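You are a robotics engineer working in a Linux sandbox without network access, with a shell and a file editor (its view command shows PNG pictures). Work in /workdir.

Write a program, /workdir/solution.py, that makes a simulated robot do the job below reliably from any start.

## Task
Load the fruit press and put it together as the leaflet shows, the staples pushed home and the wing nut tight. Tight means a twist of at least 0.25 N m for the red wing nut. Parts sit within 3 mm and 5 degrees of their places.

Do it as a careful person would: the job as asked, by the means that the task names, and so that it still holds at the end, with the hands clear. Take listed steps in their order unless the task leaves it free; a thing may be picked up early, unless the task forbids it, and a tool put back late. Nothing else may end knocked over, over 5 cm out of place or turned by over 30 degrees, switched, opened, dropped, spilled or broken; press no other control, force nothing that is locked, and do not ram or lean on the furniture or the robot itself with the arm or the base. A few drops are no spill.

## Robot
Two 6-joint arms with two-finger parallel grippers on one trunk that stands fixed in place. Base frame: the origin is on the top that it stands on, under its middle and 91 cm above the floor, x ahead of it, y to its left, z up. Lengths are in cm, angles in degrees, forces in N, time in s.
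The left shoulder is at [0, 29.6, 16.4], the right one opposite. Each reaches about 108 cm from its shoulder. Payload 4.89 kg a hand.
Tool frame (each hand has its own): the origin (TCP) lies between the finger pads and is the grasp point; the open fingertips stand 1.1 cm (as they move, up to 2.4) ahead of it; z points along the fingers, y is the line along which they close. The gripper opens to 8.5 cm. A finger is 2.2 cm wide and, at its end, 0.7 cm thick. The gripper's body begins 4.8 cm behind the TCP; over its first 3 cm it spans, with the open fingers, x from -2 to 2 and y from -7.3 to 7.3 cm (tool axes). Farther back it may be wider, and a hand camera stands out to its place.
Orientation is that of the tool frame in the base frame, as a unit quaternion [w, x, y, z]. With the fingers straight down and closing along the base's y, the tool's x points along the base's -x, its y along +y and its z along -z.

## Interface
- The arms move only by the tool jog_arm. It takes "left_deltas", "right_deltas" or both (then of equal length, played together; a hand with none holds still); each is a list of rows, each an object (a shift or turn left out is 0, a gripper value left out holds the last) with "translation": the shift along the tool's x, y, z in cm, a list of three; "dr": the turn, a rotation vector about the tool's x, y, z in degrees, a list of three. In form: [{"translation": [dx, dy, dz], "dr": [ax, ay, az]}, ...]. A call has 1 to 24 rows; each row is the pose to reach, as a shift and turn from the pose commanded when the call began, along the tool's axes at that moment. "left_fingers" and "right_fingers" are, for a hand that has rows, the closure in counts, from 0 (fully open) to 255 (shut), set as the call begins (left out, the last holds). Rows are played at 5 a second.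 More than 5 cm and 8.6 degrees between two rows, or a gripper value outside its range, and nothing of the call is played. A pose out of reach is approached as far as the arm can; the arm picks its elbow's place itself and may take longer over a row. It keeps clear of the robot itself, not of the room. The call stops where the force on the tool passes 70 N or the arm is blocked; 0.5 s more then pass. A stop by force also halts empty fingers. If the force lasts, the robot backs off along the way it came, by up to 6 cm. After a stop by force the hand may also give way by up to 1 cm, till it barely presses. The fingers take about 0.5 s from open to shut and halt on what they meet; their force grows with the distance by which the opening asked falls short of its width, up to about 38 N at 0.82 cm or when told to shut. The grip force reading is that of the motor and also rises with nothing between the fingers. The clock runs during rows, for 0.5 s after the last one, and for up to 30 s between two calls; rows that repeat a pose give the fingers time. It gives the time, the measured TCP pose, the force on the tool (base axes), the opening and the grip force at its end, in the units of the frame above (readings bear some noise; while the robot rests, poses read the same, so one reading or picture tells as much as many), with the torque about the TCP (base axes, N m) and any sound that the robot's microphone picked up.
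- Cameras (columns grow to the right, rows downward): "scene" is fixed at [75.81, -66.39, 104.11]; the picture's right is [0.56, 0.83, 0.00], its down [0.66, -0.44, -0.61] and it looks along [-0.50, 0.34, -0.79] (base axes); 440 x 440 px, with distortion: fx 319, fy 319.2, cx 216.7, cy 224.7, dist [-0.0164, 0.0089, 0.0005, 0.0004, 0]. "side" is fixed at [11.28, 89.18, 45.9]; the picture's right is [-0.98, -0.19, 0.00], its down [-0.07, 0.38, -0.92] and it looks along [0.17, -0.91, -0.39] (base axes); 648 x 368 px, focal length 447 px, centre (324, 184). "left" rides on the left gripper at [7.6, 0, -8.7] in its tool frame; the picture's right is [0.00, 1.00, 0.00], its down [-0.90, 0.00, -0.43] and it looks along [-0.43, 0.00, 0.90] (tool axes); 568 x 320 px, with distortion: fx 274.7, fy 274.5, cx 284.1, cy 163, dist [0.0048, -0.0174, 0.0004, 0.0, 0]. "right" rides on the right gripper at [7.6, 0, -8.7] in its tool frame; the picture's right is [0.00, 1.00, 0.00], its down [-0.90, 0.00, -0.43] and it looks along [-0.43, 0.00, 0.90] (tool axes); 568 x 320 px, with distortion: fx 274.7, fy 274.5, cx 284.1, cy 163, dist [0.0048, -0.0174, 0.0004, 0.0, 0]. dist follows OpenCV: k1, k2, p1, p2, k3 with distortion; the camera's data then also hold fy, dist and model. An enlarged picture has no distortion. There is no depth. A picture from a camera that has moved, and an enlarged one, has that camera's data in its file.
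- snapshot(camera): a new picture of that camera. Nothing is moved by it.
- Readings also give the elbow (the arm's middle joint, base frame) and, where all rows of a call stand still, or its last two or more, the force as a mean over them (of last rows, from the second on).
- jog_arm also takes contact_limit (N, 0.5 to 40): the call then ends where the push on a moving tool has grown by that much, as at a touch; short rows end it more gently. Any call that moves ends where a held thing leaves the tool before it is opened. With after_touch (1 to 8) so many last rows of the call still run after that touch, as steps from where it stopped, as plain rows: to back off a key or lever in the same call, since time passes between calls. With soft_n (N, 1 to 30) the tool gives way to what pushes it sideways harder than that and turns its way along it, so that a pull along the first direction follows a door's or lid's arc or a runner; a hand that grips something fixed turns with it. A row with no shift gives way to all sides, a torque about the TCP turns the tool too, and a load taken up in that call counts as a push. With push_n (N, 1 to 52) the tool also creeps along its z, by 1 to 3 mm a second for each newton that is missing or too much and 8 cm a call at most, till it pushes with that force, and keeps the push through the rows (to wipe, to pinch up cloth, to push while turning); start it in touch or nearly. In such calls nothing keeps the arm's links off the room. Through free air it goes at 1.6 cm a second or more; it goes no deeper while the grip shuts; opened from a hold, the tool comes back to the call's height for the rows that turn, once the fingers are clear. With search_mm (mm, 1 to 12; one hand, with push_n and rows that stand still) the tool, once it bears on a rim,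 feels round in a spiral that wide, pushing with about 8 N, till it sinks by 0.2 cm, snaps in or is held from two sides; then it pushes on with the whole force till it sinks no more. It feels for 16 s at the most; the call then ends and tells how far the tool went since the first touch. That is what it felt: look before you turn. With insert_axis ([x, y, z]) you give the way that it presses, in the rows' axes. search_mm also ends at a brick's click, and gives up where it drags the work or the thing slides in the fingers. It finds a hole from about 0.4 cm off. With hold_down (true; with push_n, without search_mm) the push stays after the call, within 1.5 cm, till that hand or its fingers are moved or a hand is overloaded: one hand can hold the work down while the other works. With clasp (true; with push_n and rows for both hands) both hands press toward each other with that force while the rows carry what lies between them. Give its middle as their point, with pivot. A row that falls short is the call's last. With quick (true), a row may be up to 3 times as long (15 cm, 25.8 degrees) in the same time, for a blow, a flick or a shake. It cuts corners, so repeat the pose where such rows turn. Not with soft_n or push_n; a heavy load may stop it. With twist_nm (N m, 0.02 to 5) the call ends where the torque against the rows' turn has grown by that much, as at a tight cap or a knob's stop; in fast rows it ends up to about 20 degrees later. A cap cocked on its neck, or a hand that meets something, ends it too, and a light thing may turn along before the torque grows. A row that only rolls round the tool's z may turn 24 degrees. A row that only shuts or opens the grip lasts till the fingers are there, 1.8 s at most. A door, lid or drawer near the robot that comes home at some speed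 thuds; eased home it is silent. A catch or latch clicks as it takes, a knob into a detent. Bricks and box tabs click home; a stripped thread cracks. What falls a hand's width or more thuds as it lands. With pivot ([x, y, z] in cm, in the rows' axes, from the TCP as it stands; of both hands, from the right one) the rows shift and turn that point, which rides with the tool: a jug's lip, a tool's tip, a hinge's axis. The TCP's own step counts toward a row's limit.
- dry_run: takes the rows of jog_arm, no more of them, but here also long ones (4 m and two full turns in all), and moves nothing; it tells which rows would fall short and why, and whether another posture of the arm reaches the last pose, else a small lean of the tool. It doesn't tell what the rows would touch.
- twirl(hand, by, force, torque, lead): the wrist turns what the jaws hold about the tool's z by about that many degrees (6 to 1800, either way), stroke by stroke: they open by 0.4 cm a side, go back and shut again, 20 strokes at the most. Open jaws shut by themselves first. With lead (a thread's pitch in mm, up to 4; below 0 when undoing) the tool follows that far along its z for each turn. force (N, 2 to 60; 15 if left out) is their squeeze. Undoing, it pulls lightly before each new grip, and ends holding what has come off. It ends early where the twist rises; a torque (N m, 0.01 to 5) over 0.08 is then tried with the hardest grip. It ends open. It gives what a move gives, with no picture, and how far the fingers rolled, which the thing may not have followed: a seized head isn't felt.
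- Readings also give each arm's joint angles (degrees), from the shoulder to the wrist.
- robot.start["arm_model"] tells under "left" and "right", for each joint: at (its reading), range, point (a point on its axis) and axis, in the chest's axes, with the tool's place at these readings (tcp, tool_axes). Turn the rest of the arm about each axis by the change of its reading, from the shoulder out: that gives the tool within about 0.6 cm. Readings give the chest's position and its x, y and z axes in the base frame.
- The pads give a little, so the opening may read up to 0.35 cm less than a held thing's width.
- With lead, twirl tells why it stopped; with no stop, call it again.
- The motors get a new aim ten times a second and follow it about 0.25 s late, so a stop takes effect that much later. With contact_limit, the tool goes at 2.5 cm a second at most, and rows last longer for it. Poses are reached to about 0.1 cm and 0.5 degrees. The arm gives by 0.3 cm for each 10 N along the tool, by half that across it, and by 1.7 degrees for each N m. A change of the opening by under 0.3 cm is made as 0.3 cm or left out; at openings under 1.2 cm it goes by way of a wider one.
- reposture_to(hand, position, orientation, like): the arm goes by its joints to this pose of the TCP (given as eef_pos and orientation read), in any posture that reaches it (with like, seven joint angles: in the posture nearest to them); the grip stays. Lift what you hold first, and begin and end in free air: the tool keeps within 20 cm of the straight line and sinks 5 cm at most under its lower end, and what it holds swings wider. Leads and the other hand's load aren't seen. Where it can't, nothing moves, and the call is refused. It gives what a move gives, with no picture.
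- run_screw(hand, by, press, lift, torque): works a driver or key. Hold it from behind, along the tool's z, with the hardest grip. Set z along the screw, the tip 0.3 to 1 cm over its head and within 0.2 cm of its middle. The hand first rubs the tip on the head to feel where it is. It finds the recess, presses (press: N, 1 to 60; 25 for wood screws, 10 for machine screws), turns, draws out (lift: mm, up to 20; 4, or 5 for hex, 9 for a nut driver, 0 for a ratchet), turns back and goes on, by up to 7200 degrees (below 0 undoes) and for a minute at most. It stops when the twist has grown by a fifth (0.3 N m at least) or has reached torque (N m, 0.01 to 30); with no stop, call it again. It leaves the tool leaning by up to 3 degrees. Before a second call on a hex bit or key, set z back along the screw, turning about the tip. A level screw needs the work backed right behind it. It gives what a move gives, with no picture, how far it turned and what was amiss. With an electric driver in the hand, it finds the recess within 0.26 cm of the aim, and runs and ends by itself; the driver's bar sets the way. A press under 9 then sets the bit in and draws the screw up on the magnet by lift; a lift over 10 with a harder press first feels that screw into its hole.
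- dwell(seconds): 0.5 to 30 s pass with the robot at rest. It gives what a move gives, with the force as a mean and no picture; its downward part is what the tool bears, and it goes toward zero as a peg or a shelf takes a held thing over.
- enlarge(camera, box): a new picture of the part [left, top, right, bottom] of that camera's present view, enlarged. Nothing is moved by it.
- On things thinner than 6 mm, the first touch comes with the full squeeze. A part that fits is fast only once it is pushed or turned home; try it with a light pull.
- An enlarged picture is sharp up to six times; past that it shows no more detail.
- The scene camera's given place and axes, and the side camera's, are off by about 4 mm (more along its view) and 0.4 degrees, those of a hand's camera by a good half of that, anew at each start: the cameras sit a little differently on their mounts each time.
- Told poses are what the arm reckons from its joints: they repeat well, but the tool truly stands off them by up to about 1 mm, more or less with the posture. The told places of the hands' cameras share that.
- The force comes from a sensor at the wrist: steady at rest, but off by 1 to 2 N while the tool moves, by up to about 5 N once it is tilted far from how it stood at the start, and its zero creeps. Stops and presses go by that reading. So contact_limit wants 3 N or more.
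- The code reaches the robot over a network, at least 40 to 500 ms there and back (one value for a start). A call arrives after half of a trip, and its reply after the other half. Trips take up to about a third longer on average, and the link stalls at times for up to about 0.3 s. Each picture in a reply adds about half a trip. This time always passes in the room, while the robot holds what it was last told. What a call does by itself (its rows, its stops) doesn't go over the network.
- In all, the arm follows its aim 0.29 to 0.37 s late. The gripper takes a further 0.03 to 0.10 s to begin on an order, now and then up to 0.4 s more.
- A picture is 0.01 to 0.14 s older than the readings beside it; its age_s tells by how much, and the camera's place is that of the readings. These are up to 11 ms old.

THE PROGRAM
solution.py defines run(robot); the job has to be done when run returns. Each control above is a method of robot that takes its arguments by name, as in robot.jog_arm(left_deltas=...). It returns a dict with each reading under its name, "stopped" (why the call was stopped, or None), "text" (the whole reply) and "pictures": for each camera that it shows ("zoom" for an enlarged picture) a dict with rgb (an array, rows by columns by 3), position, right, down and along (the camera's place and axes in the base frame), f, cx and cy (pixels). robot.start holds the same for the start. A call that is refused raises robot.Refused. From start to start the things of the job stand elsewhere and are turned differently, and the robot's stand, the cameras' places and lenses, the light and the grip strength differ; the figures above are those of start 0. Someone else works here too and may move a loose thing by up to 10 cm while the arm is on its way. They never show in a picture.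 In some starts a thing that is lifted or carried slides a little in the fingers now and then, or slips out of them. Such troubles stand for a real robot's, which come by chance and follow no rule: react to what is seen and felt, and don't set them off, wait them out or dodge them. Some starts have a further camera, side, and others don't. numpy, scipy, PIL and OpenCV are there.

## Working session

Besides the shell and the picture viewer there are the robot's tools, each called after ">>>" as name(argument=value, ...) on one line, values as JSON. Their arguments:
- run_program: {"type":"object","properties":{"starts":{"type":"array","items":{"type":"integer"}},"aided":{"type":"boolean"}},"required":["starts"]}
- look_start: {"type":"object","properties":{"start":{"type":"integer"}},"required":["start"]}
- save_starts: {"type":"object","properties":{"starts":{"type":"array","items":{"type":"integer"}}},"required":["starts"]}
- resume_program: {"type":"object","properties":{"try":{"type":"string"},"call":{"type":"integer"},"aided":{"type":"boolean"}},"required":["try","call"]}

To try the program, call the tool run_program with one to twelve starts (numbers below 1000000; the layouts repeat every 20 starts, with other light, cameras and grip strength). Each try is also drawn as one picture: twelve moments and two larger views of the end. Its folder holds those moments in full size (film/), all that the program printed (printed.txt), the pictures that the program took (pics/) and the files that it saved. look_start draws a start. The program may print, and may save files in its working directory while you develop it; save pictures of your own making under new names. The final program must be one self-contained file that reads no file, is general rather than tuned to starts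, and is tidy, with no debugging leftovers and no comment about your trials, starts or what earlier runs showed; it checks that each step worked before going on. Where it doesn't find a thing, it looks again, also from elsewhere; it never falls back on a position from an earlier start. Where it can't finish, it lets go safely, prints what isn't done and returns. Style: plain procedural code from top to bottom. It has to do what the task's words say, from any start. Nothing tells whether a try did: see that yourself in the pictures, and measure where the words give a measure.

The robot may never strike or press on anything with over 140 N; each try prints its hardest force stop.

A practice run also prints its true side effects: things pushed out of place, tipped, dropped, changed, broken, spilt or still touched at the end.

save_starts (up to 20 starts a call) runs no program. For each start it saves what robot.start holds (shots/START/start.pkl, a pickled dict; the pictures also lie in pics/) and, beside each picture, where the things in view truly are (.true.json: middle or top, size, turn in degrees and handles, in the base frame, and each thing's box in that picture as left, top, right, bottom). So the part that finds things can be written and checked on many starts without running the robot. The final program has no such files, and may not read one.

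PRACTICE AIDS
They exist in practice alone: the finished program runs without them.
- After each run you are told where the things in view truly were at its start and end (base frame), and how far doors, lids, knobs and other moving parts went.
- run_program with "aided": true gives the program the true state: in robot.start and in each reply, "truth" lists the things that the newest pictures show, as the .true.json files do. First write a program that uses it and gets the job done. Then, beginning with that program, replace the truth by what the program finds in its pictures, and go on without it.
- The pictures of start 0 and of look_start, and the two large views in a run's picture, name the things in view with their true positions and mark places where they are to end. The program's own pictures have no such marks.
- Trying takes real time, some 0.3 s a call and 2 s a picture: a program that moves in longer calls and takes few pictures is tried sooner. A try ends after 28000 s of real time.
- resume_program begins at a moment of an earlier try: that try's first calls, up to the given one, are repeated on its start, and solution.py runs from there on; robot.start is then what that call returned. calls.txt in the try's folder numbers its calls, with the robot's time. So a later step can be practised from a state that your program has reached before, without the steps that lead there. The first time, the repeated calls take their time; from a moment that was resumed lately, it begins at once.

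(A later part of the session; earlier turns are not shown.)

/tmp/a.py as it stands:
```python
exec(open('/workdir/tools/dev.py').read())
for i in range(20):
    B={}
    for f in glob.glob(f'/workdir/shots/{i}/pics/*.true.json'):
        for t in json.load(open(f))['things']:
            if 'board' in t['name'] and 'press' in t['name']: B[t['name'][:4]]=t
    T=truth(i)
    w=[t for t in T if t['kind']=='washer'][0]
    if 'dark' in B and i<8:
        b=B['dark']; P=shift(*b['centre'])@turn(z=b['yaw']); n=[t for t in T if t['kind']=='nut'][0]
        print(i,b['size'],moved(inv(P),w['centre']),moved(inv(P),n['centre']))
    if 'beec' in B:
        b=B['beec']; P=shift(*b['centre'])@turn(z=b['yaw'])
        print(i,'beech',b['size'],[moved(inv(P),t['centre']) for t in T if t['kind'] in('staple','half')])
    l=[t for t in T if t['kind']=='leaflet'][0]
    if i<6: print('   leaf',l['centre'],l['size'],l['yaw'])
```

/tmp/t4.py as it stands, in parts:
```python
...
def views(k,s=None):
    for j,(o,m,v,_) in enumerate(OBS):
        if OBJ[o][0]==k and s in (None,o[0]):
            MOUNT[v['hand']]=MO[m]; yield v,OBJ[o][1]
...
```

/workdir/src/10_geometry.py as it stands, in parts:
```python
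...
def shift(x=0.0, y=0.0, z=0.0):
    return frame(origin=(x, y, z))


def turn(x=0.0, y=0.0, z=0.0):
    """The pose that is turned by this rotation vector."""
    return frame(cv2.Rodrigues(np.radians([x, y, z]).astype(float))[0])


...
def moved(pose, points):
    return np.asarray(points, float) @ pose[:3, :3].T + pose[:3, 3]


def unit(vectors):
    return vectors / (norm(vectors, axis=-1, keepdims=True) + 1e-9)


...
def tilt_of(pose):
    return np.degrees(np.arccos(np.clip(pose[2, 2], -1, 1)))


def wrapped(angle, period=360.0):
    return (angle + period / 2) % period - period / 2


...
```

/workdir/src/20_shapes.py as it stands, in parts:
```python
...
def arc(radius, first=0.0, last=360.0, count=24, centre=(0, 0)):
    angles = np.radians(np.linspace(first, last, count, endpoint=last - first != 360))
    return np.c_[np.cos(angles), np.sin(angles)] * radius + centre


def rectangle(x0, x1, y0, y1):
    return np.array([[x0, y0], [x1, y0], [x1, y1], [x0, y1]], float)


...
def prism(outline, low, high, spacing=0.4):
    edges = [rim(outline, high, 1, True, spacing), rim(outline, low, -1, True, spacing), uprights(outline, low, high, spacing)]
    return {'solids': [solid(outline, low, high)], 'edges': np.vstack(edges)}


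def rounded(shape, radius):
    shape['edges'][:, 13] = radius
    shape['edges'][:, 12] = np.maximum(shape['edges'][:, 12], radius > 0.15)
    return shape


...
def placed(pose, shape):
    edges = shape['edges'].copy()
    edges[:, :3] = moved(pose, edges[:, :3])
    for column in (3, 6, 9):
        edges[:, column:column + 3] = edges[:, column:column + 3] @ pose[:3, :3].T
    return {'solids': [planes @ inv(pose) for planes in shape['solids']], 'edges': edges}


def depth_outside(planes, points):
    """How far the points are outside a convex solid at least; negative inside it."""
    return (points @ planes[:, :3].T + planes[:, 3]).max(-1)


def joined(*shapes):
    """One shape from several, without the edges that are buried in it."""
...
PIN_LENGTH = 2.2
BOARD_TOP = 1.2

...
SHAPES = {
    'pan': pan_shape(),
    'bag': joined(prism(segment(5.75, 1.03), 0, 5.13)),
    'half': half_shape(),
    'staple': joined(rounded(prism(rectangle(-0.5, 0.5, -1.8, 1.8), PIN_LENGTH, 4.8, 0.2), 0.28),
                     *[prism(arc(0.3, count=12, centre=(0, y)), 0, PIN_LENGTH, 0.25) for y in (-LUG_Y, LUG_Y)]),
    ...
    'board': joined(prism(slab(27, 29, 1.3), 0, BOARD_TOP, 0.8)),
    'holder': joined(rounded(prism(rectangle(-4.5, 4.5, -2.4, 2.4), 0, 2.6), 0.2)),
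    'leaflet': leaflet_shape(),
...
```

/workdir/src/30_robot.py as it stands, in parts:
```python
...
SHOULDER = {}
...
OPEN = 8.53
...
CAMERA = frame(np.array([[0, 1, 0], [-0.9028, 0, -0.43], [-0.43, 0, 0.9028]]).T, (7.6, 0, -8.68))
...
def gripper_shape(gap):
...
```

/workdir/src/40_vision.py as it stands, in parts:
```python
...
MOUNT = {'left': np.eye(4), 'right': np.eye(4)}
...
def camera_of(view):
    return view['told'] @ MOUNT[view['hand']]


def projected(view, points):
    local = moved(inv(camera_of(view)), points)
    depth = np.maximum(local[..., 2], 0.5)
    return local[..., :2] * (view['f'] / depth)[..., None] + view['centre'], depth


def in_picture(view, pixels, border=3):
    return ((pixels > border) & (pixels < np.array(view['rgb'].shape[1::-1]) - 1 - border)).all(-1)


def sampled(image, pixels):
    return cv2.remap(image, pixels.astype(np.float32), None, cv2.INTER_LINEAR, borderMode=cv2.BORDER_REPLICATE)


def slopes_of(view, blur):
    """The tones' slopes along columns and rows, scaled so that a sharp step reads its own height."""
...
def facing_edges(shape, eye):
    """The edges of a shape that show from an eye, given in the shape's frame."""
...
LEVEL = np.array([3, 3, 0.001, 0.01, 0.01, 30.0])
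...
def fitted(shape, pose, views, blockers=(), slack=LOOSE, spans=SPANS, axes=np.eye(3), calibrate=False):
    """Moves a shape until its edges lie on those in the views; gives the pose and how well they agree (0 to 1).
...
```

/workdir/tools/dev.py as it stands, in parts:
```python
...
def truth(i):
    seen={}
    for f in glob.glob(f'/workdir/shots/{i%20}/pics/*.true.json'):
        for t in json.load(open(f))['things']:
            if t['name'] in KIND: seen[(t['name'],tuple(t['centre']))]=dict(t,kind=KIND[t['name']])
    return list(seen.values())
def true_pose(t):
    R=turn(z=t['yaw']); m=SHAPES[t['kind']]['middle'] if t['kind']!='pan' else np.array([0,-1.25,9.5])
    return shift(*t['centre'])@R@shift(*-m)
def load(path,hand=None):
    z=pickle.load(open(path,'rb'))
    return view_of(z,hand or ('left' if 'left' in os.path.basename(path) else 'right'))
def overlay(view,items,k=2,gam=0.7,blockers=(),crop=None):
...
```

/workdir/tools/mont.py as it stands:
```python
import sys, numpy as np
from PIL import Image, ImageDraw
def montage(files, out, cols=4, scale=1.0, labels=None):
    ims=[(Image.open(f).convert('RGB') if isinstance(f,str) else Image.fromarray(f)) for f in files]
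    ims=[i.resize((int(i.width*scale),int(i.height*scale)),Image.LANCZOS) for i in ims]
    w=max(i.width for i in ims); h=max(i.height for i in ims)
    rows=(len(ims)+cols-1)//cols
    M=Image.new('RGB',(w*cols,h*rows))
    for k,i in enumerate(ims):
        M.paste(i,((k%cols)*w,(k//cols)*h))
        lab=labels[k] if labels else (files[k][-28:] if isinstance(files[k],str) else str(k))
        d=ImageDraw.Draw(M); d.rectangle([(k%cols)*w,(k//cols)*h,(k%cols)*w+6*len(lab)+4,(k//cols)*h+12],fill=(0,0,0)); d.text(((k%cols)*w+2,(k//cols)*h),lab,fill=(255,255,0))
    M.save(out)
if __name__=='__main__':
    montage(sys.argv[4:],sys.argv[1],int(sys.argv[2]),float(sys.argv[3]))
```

```bash
cd /workdir && sed -i '/^ACROSS_X/d' src/30_robot.py && sed -i 's/^BOARD_TOP = 1.2/BOARD_TOP = 1.2\nACROSS_X = frame([[0, 0, 1], [1, 0, 0], [0, 1, 0]])/' src/20_shapes.py && python3 /tmp/a.py 2>&1 | cut -c1-200 | head -24
cat > /tmp/b.py <<'E'
exec(open('/workdir/tools/dev.py').read())
V=pickle.load(open('runs/007_start4/views.pkl','rb'))
st=[t for t in truth(4) if t['kind']=='staple']
c=(np.array(st[0]['centre'])+st[1]['centre'])/2
H=shift(c[0],c[1],1.2)@turn(z=st[0]['yaw'])
ims=[overlay(v,[(SHAPES['holder'],H),(SHAPES['staple'],T)],1) for n,k,T,v in V if k=='staple'][2:4]
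for s,j,h in ((12,0,'left'),(12,1,'right'),(8,0,'left'),(8,4,'left')):
    l=[t for t in truth(s) if t['kind']=='leaflet'][0]
    ims.append(overlay(load(f'runs/006_start{s}/{h}{j}.pkl'),[(SHAPES['leaflet'],shift(*l['centre'][:2])@turn(z=l['yaw']))],1,1.3))
montage(ims,'v/a.png',2,1.2)
E
python3 /tmp/b.py
```

```text
   leaf [62.2, -1.5, 13.3] [42.0, 19.3, 26.5] -92.0
1 [27.0, 29.0, 3.2] [10.46 -1.54  0.6 ] [ 3.65 -1.47  1.1 ]
   leaf [62.7, -0.1, 13.3] [42.0, 19.3, 26.5] -93.0
2 [27.0, 29.0, 3.2] [10.4 -1.5  0.6] [ 3.6 -1.5  1.1]
   leaf [62.0, 3.9, 13.3] [42.0, 19.3, 26.5] -90.0
3 [27.0, 29.0, 3.2] [10.4 -1.5  0.6] [ 3.6 -1.5  1.1]
   leaf [65.9, -1.1, 13.3] [42.0, 19.3, 26.5] -90.0
4 [27.0, 29.0, 3.2] [10.43 -1.52  0.6 ] [ 3.63 -1.44  1.1 ]
   leaf [64.3, 2.3, 13.3] [42.0, 19.3, 26.5] -90.0
5 [27.0, 29.0, 3.2] [10.4 -1.6  0.6] [ 3.6 -1.6  1.1]
   leaf [63.2, 3.5, 13.3] [42.0, 19.3, 26.5] -88.0
6 [27.0, 29.0, 3.2] [10.4 -1.5  0.6] [ 3.6 -1.5  1.1]
7 [27.0, 29.0, 3.2] [10.4 -1.5  0.6] [ 3.6 -1.5  1.1]
19 beech [27.0, 29.0, 3.8] [array([-0.05, 14.2 ,  3.3 ]), array([-4.57, -9.92,  2.1 ]), array([-0.02, -0.9 ,  3.6 ]), array([-9.57, -9.93,  2.1 ])]
```

View /workdir/v/a.png

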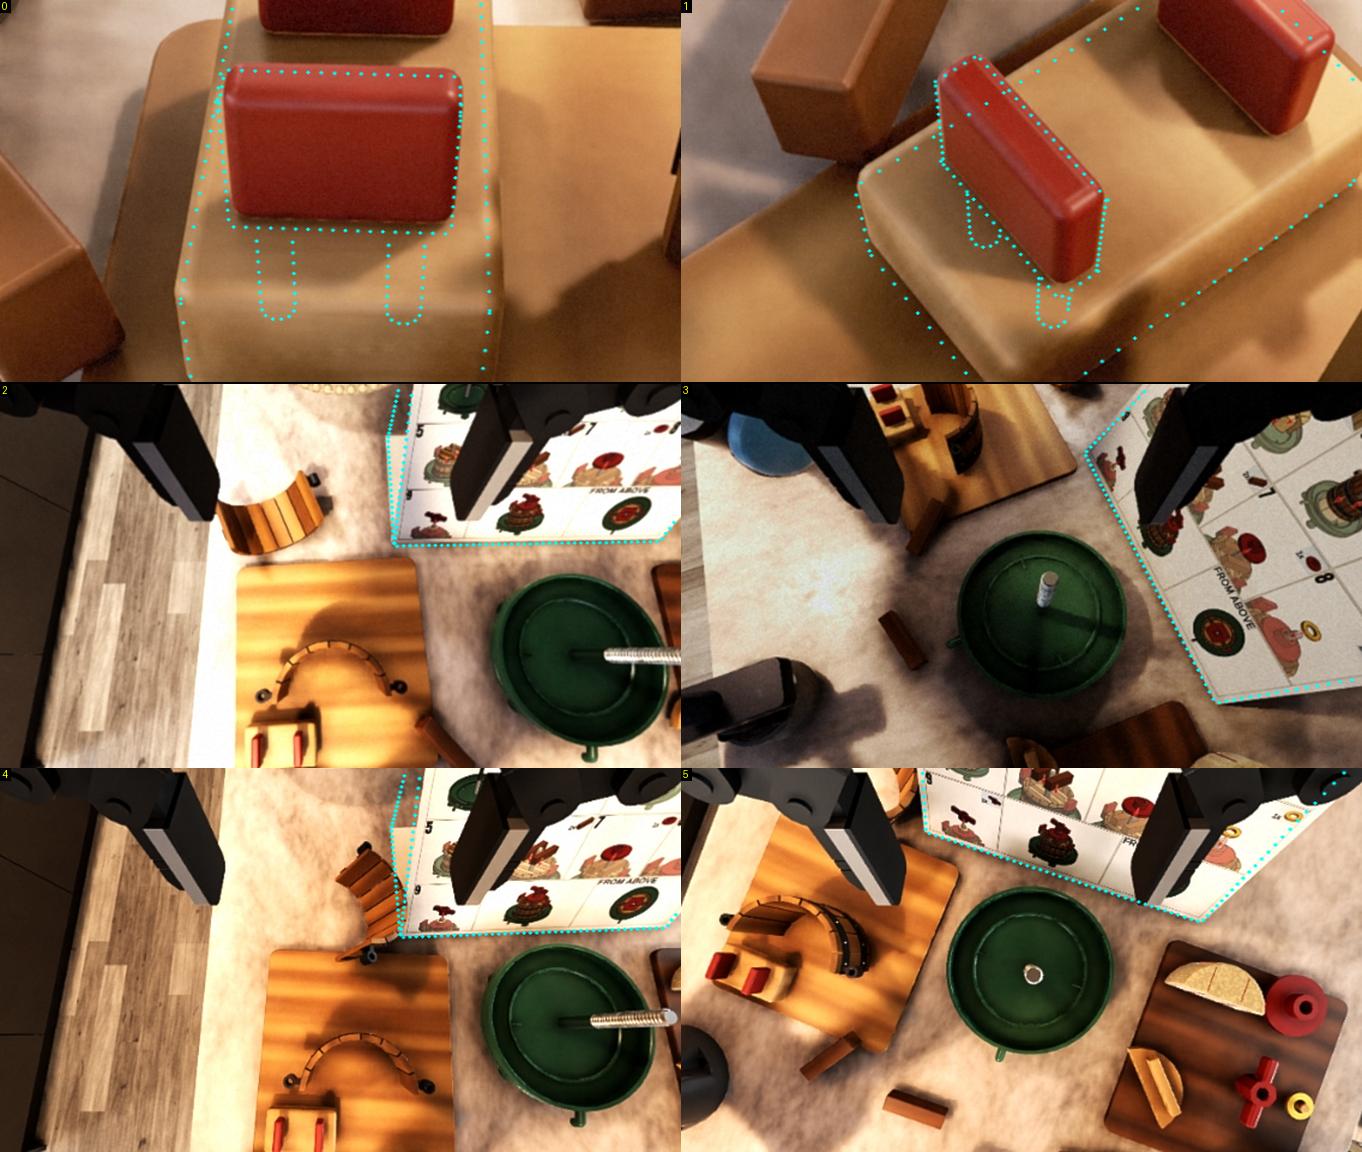

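```bash
cd /workdir && python3 - <<'E'
s=open('src/20_shapes.py').read()
s=s.replace("'holder': joined(rounded(prism(rectangle(-4.5, 4.5, -2.4, 2.4), 0, 2.6), 0.2)),","'holder': joined(prism(rectangle(-2.1, 2.1, -2.5, 2.5), -0.4, PIN_LENGTH, 0.8)),")
open('src/20_shapes.py','w').write(s)
E
cat > src/45_finding.py <<'E'


# ---------------------------------------------------------------- finding things in wide views

CELL, LAYER, LAYERS, BINS = 0.4, 0.6, 21, 8
CORNER, CELLS, RIM = np.array([-12.0, -76.0]), (240, 380), 36
WHITE = np.log(255 + 20.0)

# The ways in which each kind can lie, the angle after which it repeats, and how far it may lean.
RESTS = {
    'pan': ([turn()], 0, 0),
    'board': ([turn()], 180, 0),
    'bag': ([turn(), turn(x=90), turn(x=-90)], 360, 30),
    'half': ([turn(), turn(x=-90), turn(x=90), turn(x=180)], 360, 30),
    'staple': ([turn(), turn(y=90)], 360, 0),
    'moon': ([turn(), turn(x=163)], 360, 30),
    'block': ([turn(), turn(y=90), turn(x=90)], 180, 15),
    'plate': ([turn(), turn(x=180)], 0, 30),
    'washer': ([turn()], 0, 15),
    'nut': ([turn(), turn(x=180)], 180, 15),
}


def edge_maps(view):
    """For each level direction, how near each pixel is to an edge that runs that way."""
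    by_column, by_row = slopes_of(view, 1.0)
    xx, yy, xy = (by_column ** 2).sum(2), (by_row ** 2).sum(2), (by_column * by_row).sum(2)
    rise, angle = np.hypot(xx - yy, 2 * xy) ** 0.5, np.arctan2(2 * xy, xx - yy) / 2
    pixels = np.dstack(np.meshgrid(*map(np.arange, rise.shape[::-1])))
    across = np.dstack([np.cos(angle), np.sin(angle)])
    crest = (rise >= sampled(rise, pixels + across)) & (rise >= sampled(rise, pixels - across))
    strength = crest * rise ** 3 / (rise ** 3 + 0.13 ** 3)
    normal = np.dstack([across, -(across * (pixels - view['centre'])).sum(2) / view['f']]) @ camera_of(view)[:3, :3].T
    heading = np.degrees(np.arctan2(normal[..., 1], normal[..., 0]))
    maps = np.dstack([strength * np.clip(1.5 - np.abs(wrapped(heading - 180 * b / BINS, 180)) / 20, 0, 1) for b in range(BINS)])
    maps = cv2.GaussianBlur(cv2.dilate(maps.astype(np.float32), np.ones((3, 3))), (0, 0), 1.1)
    return np.maximum(maps - 0.7 * cv2.blur(maps.mean(2), (15, 15))[..., None], 0)


def edge_volume(views):
    """By height, direction and place over the table: how well the views agree on a level edge there."""
    total, count = np.zeros((LAYERS, *CELLS, BINS), np.float32), np.full((LAYERS, *CELLS), 0.6, np.float32)
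    for view in views:
        maps = edge_maps(view) * view['free'][..., None]
        lens = np.array([[view['f'], 0, view['centre'][0]], [0, view['f'], view['centre'][1]], [0, 0, 1]])
        for layer in range(LAYERS):
            plane = np.array([[0, CELL, CORNER[0]], [CELL, 0, CORNER[1]], [0, 0, layer * LAYER], [0, 0, 1]])
            warp = lens @ inv(camera_of(view))[:3] @ plane
            ahead = warp[2, 0] * np.arange(CELLS[1]) + warp[2, 1] * np.arange(CELLS[0])[:, None] + warp[2, 2]
            weight = (np.clip((75 - ahead) / 25, 0, 1) * (ahead > 5)).astype(np.float32)
            flags = cv2.INTER_LINEAR | cv2.WARP_INVERSE_MAP
            count[layer] += weight * cv2.warpPerspective(view['free'], warp, CELLS[::-1], flags=flags)
            for first in (0, 4):
                part = cv2.warpPerspective(maps[..., first:first + 4].copy(), warp, CELLS[::-1], flags=flags)
                total[layer, ..., first:first + 4] += part * weight[..., None]
    return np.ascontiguousarray((255 * total / count[..., None]).astype(np.uint8).transpose(0, 3, 1, 2))


def postures(kind, rests):
    """Each way of lying and leaning without its turn about the vertical, with the edges that then show from above."""
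    shape, lean = SHAPES[kind], RESTS[kind][2]
    leans = [turn()] + [turn(*xy) for angle in range(15, lean + 1, 15) for xy in arc(angle, count=4 + angle // 5)]
    for rest in rests:
        for number, leaning in enumerate(leans):
            pose = leaning @ rest @ shift(*-shape['middle'])
            pose = shift(z=-moved(pose, shape['edges'][:, :3])[:, 2].min()) @ pose
            edges = placed(pose, {'solids': [], 'edges': facing_edges(shape, moved(inv(pose), (0, 0, 150)))})['edges']
            edges = edges[(np.abs(edges[:, 5]) < 0.6) & (np.maximum(edges[:, 8], edges[:, 11]) > 0.5)]
            edges = edges[np.linspace(0, len(edges) - 1, min(len(edges), 48)).astype(int)]
            bases = (1.6, 0, BOARD_TOP) if kind in ('staple', 'washer') else (0, BOARD_TOP)
            for base in bases[:1] if number or kind in ('pan', 'board') else bases:
                yield shift(z=base) @ pose, placed(shift(z=base), {'solids': [], 'edges': edges})['edges'], number > 0


def likely_poses(volume, kind, count, rests):
    """The poses at which a kind's edges agree best with the volume, a few for each of the best places."""
    size = np.array(CELLS) - 2 * RIM
    poses, maps = [], []
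    for posture, edges, leans in postures(kind, rests):
        layers = np.clip((edges[:, 2] / LAYER).round(), 0, LAYERS - 1).astype(int)
        best, best_yaw = np.zeros(size, np.uint16), np.zeros(size, np.float32)
        for yaw in np.arange(0, RESTS[kind][1] or 1, 3 if kind == 'board' else 9):
            spin = turn(z=yaw)
            cells = np.clip((moved(spin, edges[:, :3])[:, :2] / CELL).round().astype(int) + RIM, 0, 2 * RIM)
            bins = ((np.degrees(np.arctan2(edges[:, 3], -edges[:, 4])) + yaw) * BINS / 180).round().astype(int) % BINS
            total = np.zeros(size, np.uint16)
            for layer, b, (i, j) in zip(layers, bins, cells):
                total += volume[layer, b, i:i + size[0], j:j + size[1]]
            np.copyto(best_yaw, yaw, where=total > best)
            np.maximum(best, total, out=best)
        poses.append((posture, best_yaw))
        maps.append(best.astype(np.float32) * ((0.95 if leans else 1.0) / 255 / len(edges)))
    maps, found = np.array(maps), []
    overall = maps.max(0)
    for _ in range(count):
        i, j = np.unravel_index(overall.argmax(), size)
        i0, j0 = max(i - 5, 0), max(j - 5, 0)
        around = maps[:, i0:i + 6, j0:j + 6]
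        group = []
        for number in np.argsort(-around.max((1, 2)))[:3]:
            cell = np.array(np.unravel_index(around[number].argmax(), around.shape[1:])) + (i0, j0)
            group.append(shift(*CORNER + (cell + RIM) * CELL) @ turn(z=poses[number][1][tuple(cell)]) @ poses[number][0])
        found.append((overall[i, j], group))
        overall[max(i - 7, 0):i + 8, max(j - 7, 0):j + 8] = 0
    return found
E
cat >> tools/dev.py <<'E'
SHOULDER.update(left=np.array([6,42,16.4]),right=np.array([6,-42,16.4]))
def free_mask(view):
    free=np.ones(view['rgb'].shape[:2],np.float32)
    tool=view['told']@inv(CAMERA)
    g=gripper_shape(OPEN); pts=g['edges'][:,:3]
    for planes in g['solids'][3:-1]:
        p=pts[np.abs(depth_outside(planes,pts))<0.02]
        if len(p): cv2.fillConvexPoly(free,cv2.convexHull(projected(view,moved(tool,p))[0].astype(np.int32)),0)
    return cv2.erode(free,np.ones((9,9)))
def survey_views(s):
    V=[load(f'runs/006_start{s}/{h}{j}.pkl') for h in ('left','right') for j in range(5)]
    for v in V: v['free']=free_mask(v)
    return V,[load(f'runs/006_start{s}/{h}{j}_pan.pkl') for h in ('left','right') for j in (1,2,4)]
STARTS=[0,1,3,4,5,6,8,9,10,12,13,14]
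E
cat > /tmp/a.py <<'E'
exec(open('/workdir/tools/dev.py').read())
for s in map(int,sys.argv[1:]):
    MOUNT.update(left=np.eye(4),right=np.eye(4))
    V,Z=survey_views(s); T=truth(s)
    P=true_pose([t for t in T if t['kind']=='pan'][0])
    for _ in range(2): P,sc=fitted(SHAPES['pan'],P,V+Z,slack=LEVEL,calibrate=True)
    t0=time.time(); vol=edge_volume(V); print(s,'vol',round(time.time()-t0,1))
    for kind in RESTS:
        t0=time.time(); F=likely_poses(vol,kind,8,RESTS[kind][0][:2 if kind in('half','block') else 1])
        C=[np.array(t['centre']) for t in T if t['kind']==kind]
        print('  ',kind,round(time.time()-t0,1),' '.join('%.2f%s'%(sc,'*' if any(norm((moved(g[0],SHAPES[kind]['middle'])-c)[:2])<2 for c in C) else '') for sc,g in F))
E
python3 /tmp/a.py 0 8 12
```

```text
0 vol 2.6
   pan 0.0 0.30* 0.21 0.21 0.18 0.17 0.17 0.17* 0.16
   board 0.0 0.47 0.41 0.29 0.28 0.28 0.27 0.27 0.26
   bag 0.4 0.44* 0.39* 0.35 0.33 0.32 0.31 0.31 0.31
   half 0.8 0.26* 0.26* 0.24 0.24 0.23 0.23 0.23 0.23
   staple 0.1 0.46 0.45 0.45 0.45 0.45 0.44 0.43* 0.43
   moon 0.4 0.46* 0.41* 0.32 0.31 0.31 0.31 0.30 0.30
   block 0.2 0.47* 0.42 0.41* 0.40 0.39 0.39 0.38 0.38
   plate 0.0 0.37* 0.22 0.21 0.20 0.18 0.17 0.17 0.16
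   washer 0.0 0.39* 0.25 0.24 0.24 0.21 0.20 0.20 0.19
   nut 0.1 0.36* 0.28 0.24 0.23 0.23 0.22 0.22 0.22
8 vol 2.8
   pan 0.0 0.31* 0.22 0.21 0.18 0.18* 0.18* 0.17 0.17
   board 0.0 0.49 0.48 0.31 0.29 0.29 0.28 0.28 0.28
   bag 0.4 0.44* 0.36 0.35 0.34 0.33* 0.32 0.31 0.31
   half 0.9 0.31* 0.24 0.24* 0.24 0.23 0.23 0.22 0.22
   staple 0.1 0.47 0.47 0.47 0.45 0.44 0.44 0.44 0.44*
   moon 0.4 0.48* 0.47* 0.33 0.32 0.32 0.32 0.31 0.31
   block 0.2 0.54* 0.49 0.48 0.42 0.41 0.41* 0.41 0.40
   plate 0.0 0.46* 0.23 0.22 0.20 0.19 0.18 0.18 0.18
   washer 0.0 0.41* 0.29 0.27 0.23 0.23 0.21 0.20 0.20
   nut 0.1 0.40* 0.28 0.27 0.24 0.23 0.23 0.23 0.23
12 vol 2.4
   pan 0.0 0.30 0.20 0.19 0.19 0.17 0.17* 0.17 0.17*
   board 0.0 0.45 0.39 0.34 0.31 0.31 0.30 0.28 0.28
   bag 0.4 0.36* 0.35 0.34 0.34 0.31 0.31 0.31 0.30
   half 0.8 0.31* 0.29* 0.27* 0.27 0.26 0.25 0.25 0.25
   staple 0.0 0.48 0.46 0.45 0.45 0.45* 0.43 0.43 0.42
   moon 0.4 0.50* 0.43* 0.31 0.31 0.31 0.31 0.30 0.29
   block 0.2 0.54* 0.49* 0.48 0.45 0.45 0.42 0.41 0.41
   plate 0.0 0.45* 0.25 0.20 0.20 0.19 0.18 0.18 0.18
   washer 0.0 0.42* 0.33 0.27 0.24 0.22 0.22 0.19 0.19
   nut 0.1 0.39* 0.29 0.28 0.27 0.24 0.23 0.22 0.22
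```

```bash
cd /workdir && cat > /tmp/a.py <<'E'
exec(open('/workdir/tools/dev.py').read())
import matplotlib; matplotlib.use('Agg'); import matplotlib.pyplot as plt
TOP={'pan':[(x,y,4) for x in(-4,4) for y in (-4,4)]+[(9,0,4),(-9,0,4),(0,9,4),(0,-9,4)],'bag':[(x,y,5.1) for x in(-3,-1,1,3) for y in (2,3.5)],'half':[(*p,8.5) for p in arc(6.55,14,166,8)],
'staple':[(0,y,4.7) for y in(-1,0,1)],'moon':[(x,3.2,2.77) for x in (-3,-1,1,3)]+[(x,4.8,1.2) for x in(-1,1)]+[(x,1.6,1.2) for x in(-4,0,4)],'block':[(0,y,2.4) for y in(-3,-1,1,3)],'plate':[(*p,.8) for p in arc(3.2,count=8)],'washer':[(*p,.4) for p in arc(1.4,count=8)],'nut':[(x,0,3) for x in(-4,-3,3,4)]}
D={k:[] for k in list(TOP)+['table']}
for s in STARTS:
    V,Z=survey_views(s); T=truth(s)
    P=true_pose([t for t in T if t['kind']=='pan'][0]); MOUNT.update(left=np.eye(4),right=np.eye(4))
    fitted(SHAPES['pan'],P,V+Z,slack=LEVEL,calibrate=True)
    items=[(t['kind'],moved(true_pose(t),TOP[t['kind']])) for t in T if t['kind'] in TOP and not t['tilt']]+[('table',np.array([(x,y,0) for x in (11,14,17,20) for y in(-12,-6,0,6,12)]))]
    for k,pts in items:
        c=[]
        for v in V:
            px=projected(v,pts)[0]
            if in_picture(v,px).all() and sampled(v['free'],px[None]).min()>0.5: c.append(np.median(sampled(v['tones'],px[None])[0],0))
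        if c: D[k].append(np.median(c,0))
fig,ax=plt.subplots(1,2,figsize=(13,6))
for k,c in D.items():
    c=np.array(c); ax[0].scatter(c[:,1],c[:,2],label=k,s=14); ax[1].scatter(c[:,1],c[:,0],s=14)
ax[0].legend(); ax[0].grid(); ax[1].grid(); plt.tight_layout(); plt.savefig('v/a.png',dpi=80)
E
python3 /tmp/a.py
```

```text
Traceback (most recent call last):
  File "/tmp/a.py", line 2, in <module>
    import matplotlib; matplotlib.use('Agg'); import matplotlib.pyplot as plt
    ^^^^^^^^^^^^^^^^^
ModuleNotFoundError: No module named 'matplotlib'
```

View /workdir/v/a.png

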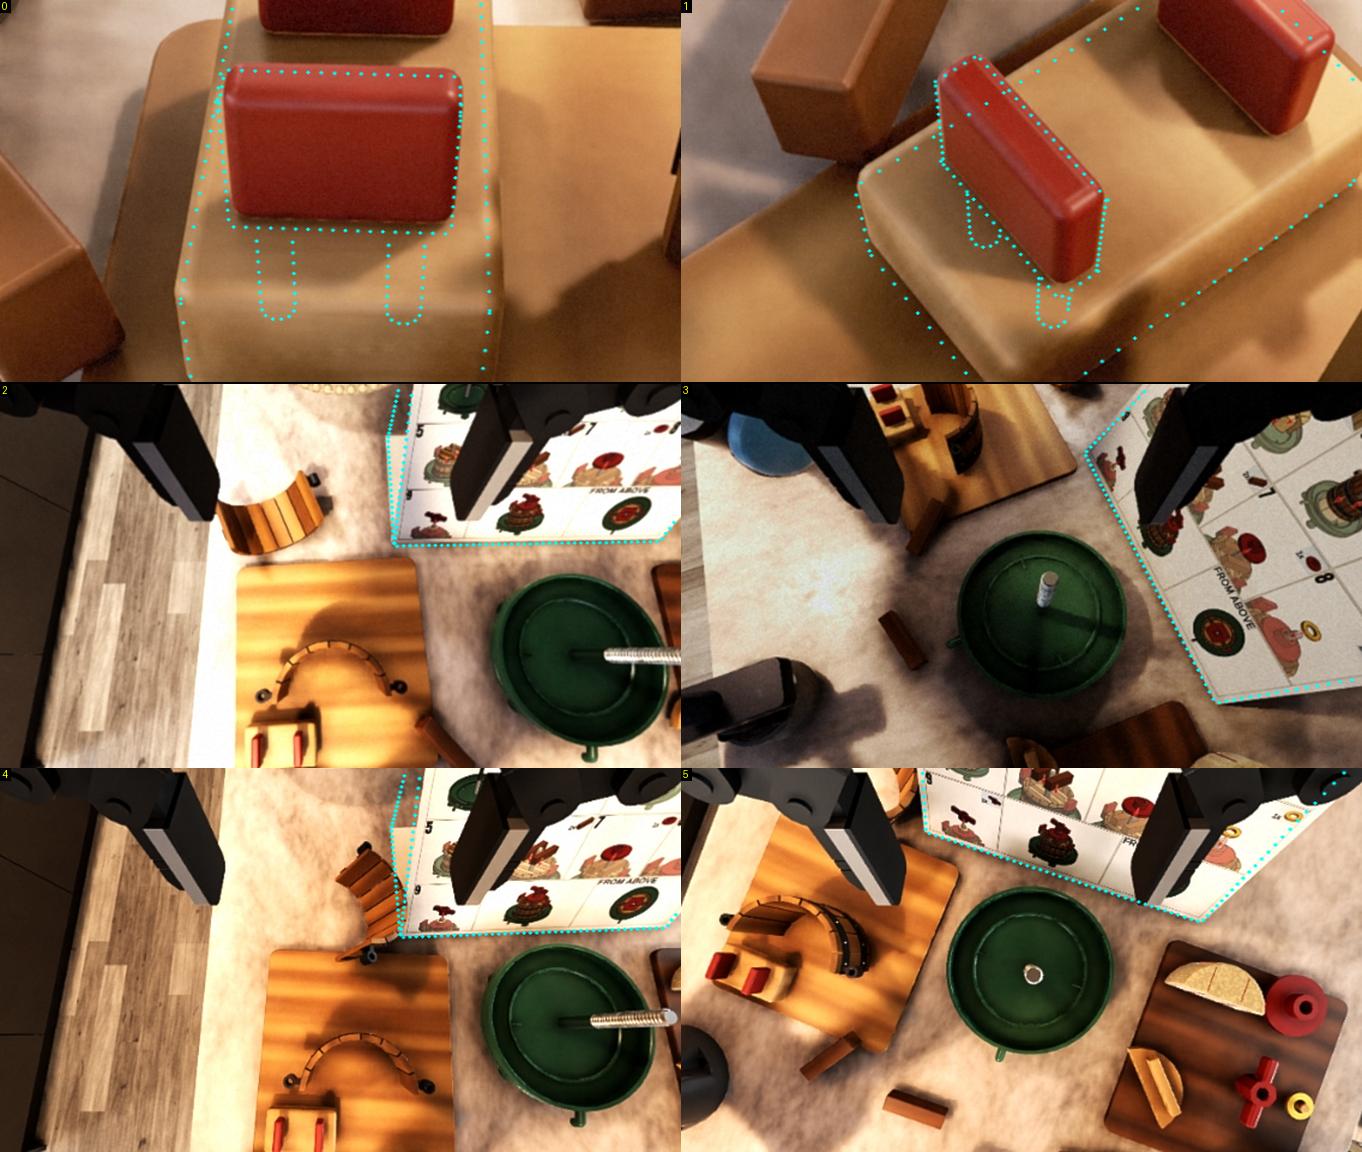

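```bash
cd /workdir && python3 - <<'E'
s=open('/tmp/a.py').read()
s=s.replace("import matplotlib; matplotlib.use('Agg'); import matplotlib.pyplot as plt\n","")
s=s[:s.index("fig,ax")]+'''
for k,c in D.items():
    c=np.array(c); q=lambda a:np.percentile(a,[0,50,100]).round(2)
    print('%-7s'%k,len(c),'bright',q(c[:,0]),'r-g',q(c[:,1]),'g-b',q(c[:,2]),'hue',q(np.degrees(np.arctan2(c[:,2],c[:,1]))).round(),'sat',q(np.hypot(c[:,1],c[:,2])))
'''
open('/tmp/a.py','w').write(s)
E
python3 /tmp/a.py
```

```text
pan     12 bright [4.04 4.21 4.34] r-g [-0.48 -0.41 -0.36] g-b [0.42 0.47 0.52] hue [125. 132. 138.] sat [0.6  0.63 0.68]
bag     20 bright [4.94 5.19 5.38] r-g [0.15 0.22 0.35] g-b [0.34 0.4  0.47] hue [52. 62. 67.] sat [0.38 0.47 0.59]
half    17 bright [4.67 4.9  5.21] r-g [0.4  0.64 0.79] g-b [0.49 0.67 0.7 ] hue [41. 46. 54.] sat [0.63 0.92 1.05]
staple  24 bright [4.36 4.83 5.19] r-g [0.75 1.24 1.51] g-b [0.18 0.29 0.44] hue [10. 14. 20.] sat [0.79 1.27 1.54]
moon    20 bright [4.23 4.89 5.28] r-g [0.32 0.52 0.72] g-b [0.51 0.61 0.71] hue [42. 50. 58.] sat [0.61 0.8  0.97]
block   17 bright [4.06 4.59 4.89] r-g [0.61 0.78 0.88] g-b [0.41 0.56 0.64] hue [33. 36. 39.] sat [0.74 0.97 1.05]
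plate   6 bright [3.88 4.14 4.55] r-g [1.46 1.83 2.01] g-b [0.14 0.25 0.29] hue [5. 8. 9.] sat [1.46 1.85 2.03]
washer  12 bright [4.7  4.95 5.26] r-g [0.16 0.34 0.47] g-b [0.72 0.99 1.04] hue [64. 71. 78.] sat [0.74 1.05 1.13]
nut     12 bright [4.11 4.42 4.73] r-g [1.3  1.7  1.86] g-b [0.06 0.2  0.3 ] hue [2. 7. 9.] sat [1.3  1.72 1.89]
table   12 bright [4.98 5.21 5.35] r-g [0.18 0.24 0.31] g-b [0.13 0.21 0.28] hue [27. 40. 48.] sat [0.22 0.32 0.42]
```

```bash
cd /workdir && cat > src/45_finding.py <<'E'


# ---------------------------------------------------------------- finding things in wide views

CELL, LAYER, LAYERS, BINS = 0.4, 0.6, 21, 8
CORNER, CELLS, RIM = np.array([0.0, -62.0]), (190, 310), 60

# Hue with its spread, and the range of saturation.
COLOURS = {'green': (132, 30, 0.3, 3), 'pale': (61, 15, 0.33, 0.7), 'wood': (48, 14, 0.55, 1.3), 'brown': (35, 10, 0.6, 1.4),
           'red': (8, 16, 0.9, 4), 'yellow': (72, 14, 0.7, 3), 'any': (0, 9999, -1, 9)}

# How many there are, their colour, the angle after which they repeat, how far they may lean, and how they can lie.
KINDS = {
    'pan': (1, 'green', 360, 0, [turn()]),
    'leaflet': (1, 'any', 360, 0, [turn()]),
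    'board': (2, 'any', 180, 0, [turn()]),
    'plate': (1, 'red', 0, 30, [turn(), turn(x=180)]),
    'nut': (1, 'red', 180, 15, [turn(), turn(x=180)]),
    'washer': (1, 'yellow', 0, 15, [turn()]),
    'staple': (2, 'red', 360, 0, [turn(), turn(y=90)]),
    'moon': (2, 'wood', 360, 30, [turn(), turn(x=163)]),
    'bag': (2, 'pale', 360, 30, [turn(), turn(x=90), turn(x=-90)]),
    'half': (2, 'wood', 360, 30, [turn(), turn(x=-90), turn(x=90), turn(x=180)]),
    'block': (2, 'brown', 180, 15, [turn(), turn(y=90), turn(x=90)]),
}


def likeness(tones, colour):
    hue, spread, low, high = COLOURS[colour]
    off = wrapped(np.degrees(np.arctan2(tones[..., 2], tones[..., 1])) - hue) / spread
    saturation = np.hypot(tones[..., 1], tones[..., 2])
    return np.clip(1 + np.minimum(saturation - low, high - saturation) / (0.25 * abs(low)), 0, 1) / (1 + off ** 4)


def cue_maps(view):
    """For each pixel: how near it is to an edge in each level direction and in any, and how like each colour it is."""
    by_column, by_row = slopes_of(view, 1.0)
    xx, yy, xy = (by_column ** 2).sum(2), (by_row ** 2).sum(2), (by_column * by_row).sum(2)
    rise, angle = np.hypot(xx - yy, 2 * xy) ** 0.5, np.arctan2(2 * xy, xx - yy) / 2
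    pixels = np.dstack(np.meshgrid(*map(np.arange, rise.shape[::-1])))
    across = np.dstack([np.cos(angle), np.sin(angle)])
    crest = (rise >= sampled(rise, pixels + across)) & (rise >= sampled(rise, pixels - across))
    strength = crest * rise ** 3 / (rise ** 3 + 0.11 ** 3)
    normal = np.dstack([across, -(across * (pixels - view['centre'])).sum(2) / view['f']]) @ camera_of(view)[:3, :3].T
    heading = np.degrees(np.arctan2(normal[..., 1], normal[..., 0]))
    maps = np.dstack([strength * np.clip(1.5 - np.abs(wrapped(heading - 180 * b / BINS, 180)) / 20, 0, 1) for b in range(BINS)])
    maps = cv2.GaussianBlur(cv2.dilate(maps.astype(np.float32), np.ones((3, 3))), (0, 0), 1.1)
    maps = np.maximum(maps - 0.7 * cv2.blur(maps.mean(2), (15, 15))[..., None], 0)
    tones = cv2.GaussianBlur(view['tones'], (0, 0), 0.8)
    return (np.dstack([maps, maps.max(2)] + [likeness(tones, colour) for colour in COLOURS]) * view['free'][..., None]).astype(np.float32)


def cue_volume(views):
    """By height, cue and place over the table: how well the views agree on that cue there (0 to 255)."""
    total = np.zeros((LAYERS, 4, *CELLS, 4), np.float32)
    for view in views:
        maps = [np.ascontiguousarray(part) for part in np.split(cue_maps(view), 4, axis=2)]
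        lens = np.array([[view['f'], 0, view['centre'][0]], [0, view['f'], view['centre'][1]], [0, 0, 1]])
        for layer in range(LAYERS):
            warp = lens @ inv(camera_of(view))[:3] @ [[0, CELL, CORNER[0]], [CELL, 0, CORNER[1]], [0, 0, layer * LAYER], [0, 0, 1]]
            ahead = warp[2, 0] * np.arange(CELLS[1]) + warp[2, 1] * np.arange(CELLS[0])[:, None] + warp[2, 2]
            weight = cv2.merge([(np.clip((75 - ahead) / 25, 0, 1) * (ahead > 5)).astype(np.float32)] * 4)
            for part, sums in zip(maps, total[layer]):
                sums += weight * cv2.warpPerspective(part, warp, CELLS[::-1], flags=cv2.INTER_LINEAR | cv2.WARP_INVERSE_MAP)
    total *= 255 / (total[:, 3:, :, :, 3:] + 0.5)
    cues = total.astype(np.uint8).transpose(0, 1, 4, 2, 3).reshape(LAYERS, 16, *CELLS)
    return np.pad(cues, [(0, 0), (0, 0), (RIM, RIM), (RIM, RIM)])


def upper_edges(shape, pose, count):
    """Some edges that show from above, and points on the faces just inside them."""
    edges = placed(pose, {'solids': [], 'edges': facing_edges(shape, moved(inv(pose), (0, 0, 200)))})['edges']
    edges = edges[(np.maximum(edges[:, 8], edges[:, 11]) > 0.5) & (edges[:, 2] < LAYER * LAYERS)]
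    edges = edges[np.linspace(0, len(edges) - 1, min(len(edges), count)).astype(int)]
    return edges, edges[:, :3] - 0.35 * unit((edges[:, 6:9] + edges[:, 9:12]) * (1, 1, 0))


def postures(kind, rests):
    """The ways in which a kind may lie and lean, before its turn about the vertical."""
    shape, lean = SHAPES[kind], KINDS[kind][3]
    leans = [turn(*xy) for angle in range(15, lean + 1, 15) for xy in arc(angle, count=4 + angle // 5)]
    bases = {'staple': (0, BOARD_TOP, 1.6), 'washer': (0, BOARD_TOP, 2.0), 'pan': (0,), 'board': (0,), 'leaflet': (0,)}
    for rest in rests:
        for leaning, base in [(turn(), base) for base in bases.get(kind, (0, BOARD_TOP))] + [(leaning, 0) for leaning in leans]:
            pose = leaning @ rest @ shift(*-shape['middle'])
            yield shift(z=base - moved(pose, shape['edges'][:, :3])[:, 2].min()) @ pose, 1 - tilt_of(leaning) / 400


def summed(volume, points, cues):
    """For each place over the table, the mean of the cues at these points around it."""
    total = np.zeros(CELLS, np.uint16)
    cells = np.clip((points / (CELL, CELL, LAYER)).round().astype(int) + (RIM, RIM, 0), 0, (2 * RIM, 2 * RIM, LAYERS - 1))
    for (i, j, layer), cue in zip(cells, np.broadcast_to(cues, len(cells))):
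        total += volume[layer, cue, i:i + CELLS[0], j:j + CELLS[1]]
    return total.astype(np.float32) / np.float32(255 * len(cells))


def likely_poses(volume, kind, count, rests):
    """The poses at which a kind agrees best with the volume: a few for each of the best places."""
    shape, colour, poses, maps = SHAPES[kind], BINS + 1 + list(COLOURS).index(KINDS[kind][1]), [], []
    for posture, odds in postures(kind, rests):
        edges, inside = upper_edges(shape, posture, int(30 + 4 * shape['reach']))
        best, best_yaw = np.zeros(CELLS, np.float32), np.zeros(CELLS, np.float32)
        for yaw in np.arange(0, KINDS[kind][2] or 1, 9 if shape['reach'] < 12 else 3):
            bins = ((np.degrees(np.arctan2(edges[:, 3], -edges[:, 4])) + yaw) * BINS / 180).round().astype(int) % BINS
            score = summed(volume, moved(turn(z=yaw), edges[:, :3]), np.where(np.abs(edges[:, 5]) < 0.6, bins, BINS))
            score *= 0.25 + summed(volume, moved(turn(z=yaw), inside[::3]), colour)
            np.copyto(best_yaw, yaw, where=score > best)
            np.maximum(best, score, out=best)
        poses.append((posture, best_yaw))
        maps.append(best * odds)
    maps, found = np.array(maps), []
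    overall = maps.max(0)
    for _ in range(count):
        i, j = np.unravel_index(overall.argmax(), CELLS)
        first = np.maximum((i - 5, j - 5), 0)
        around, group = maps[:, first[0]:i + 6, first[1]:j + 6], []
        for number in np.argsort(-around.max((1, 2)))[:3]:
            cell = first + np.unravel_index(around[number].argmax(), around.shape[1:])
            group.append(shift(*CORNER + cell * CELL) @ turn(z=poses[number][1][tuple(cell)]) @ poses[number][0])
        found.append((overall[i, j], group))
        overall[max(i - 7, 0):i + 8, max(j - 7, 0):j + 8] = 0
    return found
E
cat > /tmp/a.py <<'E'
exec(open('/workdir/tools/dev.py').read())
from multiprocessing import Pool
cv2.setNumThreads(1)
def one(s):
    MOUNT.update(left=np.eye(4),right=np.eye(4))
    V,Z=survey_views(s); T=truth(s)
    P=true_pose([t for t in T if t['kind']=='pan'][0])
    for _ in range(2): P,sc=fitted(SHAPES['pan'],P,V+Z,slack=LEVEL,calibrate=True)
    t0=time.time(); vol=cue_volume(V); out=[]
    for kind in KINDS:
        F=likely_poses(vol,kind,8,KINDS[kind][4][:2 if kind in('half','block') else 1])
        C=[np.array(t['centre']) for t in T if t['kind']==kind]
        if kind=='board': continue
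        d=[[norm((moved(g[0],SHAPES[kind]['middle'])-c)[:2]) for sc,g in F] for c in C]
        ranks=[int(np.argmax(np.array(x)<2.5)) if min(x)<2.5 else -1 for x in d]
        fp=max([sc for k,(sc,g) in enumerate(F) if min(x[k] for x in d)>=2.5])
        lo=min([F[r][0] if r>=0 else 0 for r in ranks])
        out.append('%s%s %.1f'%(kind[:3],''.join(map(str,sorted(ranks))),lo/fp))
    return '%2d %.0fs '%(s,time.time()-t0)+' | '.join(out)
with Pool(2) as p: print('\n'.join(p.map(one,STARTS)))
E
OMP_NUM_THREADS=1 OPENBLAS_NUM_THREADS=1 python3 /tmp/a.py
```

```text
multiprocessing.pool.RemoteTraceback: 
"""
Traceback (most recent call last):
  File "/tmp/a.py", line 16, in one
    fp=max([sc for k,(sc,g) in enumerate(F) if min(x[k] for x in d)>=2.5])
ValueError: max() iterable argument is empty
"""

The above exception was the direct cause of the following exception:

Traceback (most recent call last):
  File "/tmp/a.py", line 20, in <module>
    with Pool(2) as p: print('\n'.join(p.map(one,STARTS)))
                                       ~~~~~^^^^^^^^^^^^
ValueError: max() iterable argument is empty
```

```bash
cd /workdir && sed -i 's/>=2.5\])$/>=2.5]+[0.05])/' /tmp/a.py && OMP_NUM_THREADS=1 OPENBLAS_NUM_THREADS=1 python3 /tmp/a.py 2>&1 | tail -14
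```

```text
 0 8s pan2 0.8 | lea0 1.1 | pla0 2.9 | nut0 1.9 | was0 6.0 | sta02 1.0 | moo01 1.5 | bag01 2.1 | hal01 1.0 | blo01 1.2
 1 7s pan1 0.7 | lea0 1.0 | pla0 3.9 | nut0 1.5 | was0 4.7 | sta03 0.9 | moo01 1.3 | bag01 1.7 | hal-10 0.0 | blo07 0.9
 3 8s pan0 1.2 | lea0 1.0 | pla0 3.1 | nut0 2.2 | was0 5.6 | sta01 1.1 | moo01 1.2 | bag01 3.3 | hal03 0.9 | blo25 0.9
 4 8s pan0 1.9 | lea0 1.0 | pla0 4.7 | nut0 1.2 | was0 5.6 | sta01 1.1 | moo01 1.2 | bag01 2.2 | hal06 0.9 | blo04 1.0
 5 7s pan0 1.2 | lea0 1.1 | pla0 3.3 | nut0 1.6 | was0 4.1 | sta03 0.6 | moo01 1.3 | bag01 1.5 | hal-10 0.0 | blo03 0.9
 6 7s pan0 6.8 | lea0 1.0 | pla0 2.9 | nut0 1.4 | was0 5.6 | sta03 0.8 | moo01 1.1 | bag01 3.2 | hal-11 0.0 | blo67 0.8
 8 7s pan1 0.7 | lea3 0.9 | pla0 4.2 | nut0 1.4 | was0 3.4 | sta01 1.1 | moo01 1.5 | bag01 1.9 | hal-10 0.0 | blo03 0.9
 9 7s pan1 0.8 | lea2 1.0 | pla0 3.3 | nut0 1.4 | was0 5.0 | sta03 1.0 | moo01 1.4 | bag01 1.9 | hal05 0.9 | blo01 1.1
10 7s pan0 2.1 | lea0 1.0 | pla0 3.0 | nut0 1.5 | was0 4.7 | sta13 0.8 | moo01 1.9 | bag01 2.2 | hal01 1.1 | blo01 1.0
12 7s pan0 1.6 | lea0 1.0 | pla0 3.6 | nut0 1.3 | was0 4.3 | sta23 0.8 | moo01 1.8 | bag01 1.7 | hal05 0.9 | blo01 1.0
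13 8s pan0 1.4 | lea1 0.9 | pla0 5.0 | nut0 1.5 | was0 3.0 | sta01 1.2 | moo01 1.5 | bag01 1.7 | hal01 1.0 | blo01 1.1
14 7s pan0 2.2 | lea0 1.1 | pla0 3.6 | nut0 1.4 | was0 5.7 | sta13 0.8 | moo01 1.6 | bag01 2.4 | hal04 0.9 | blo01 1.0
```

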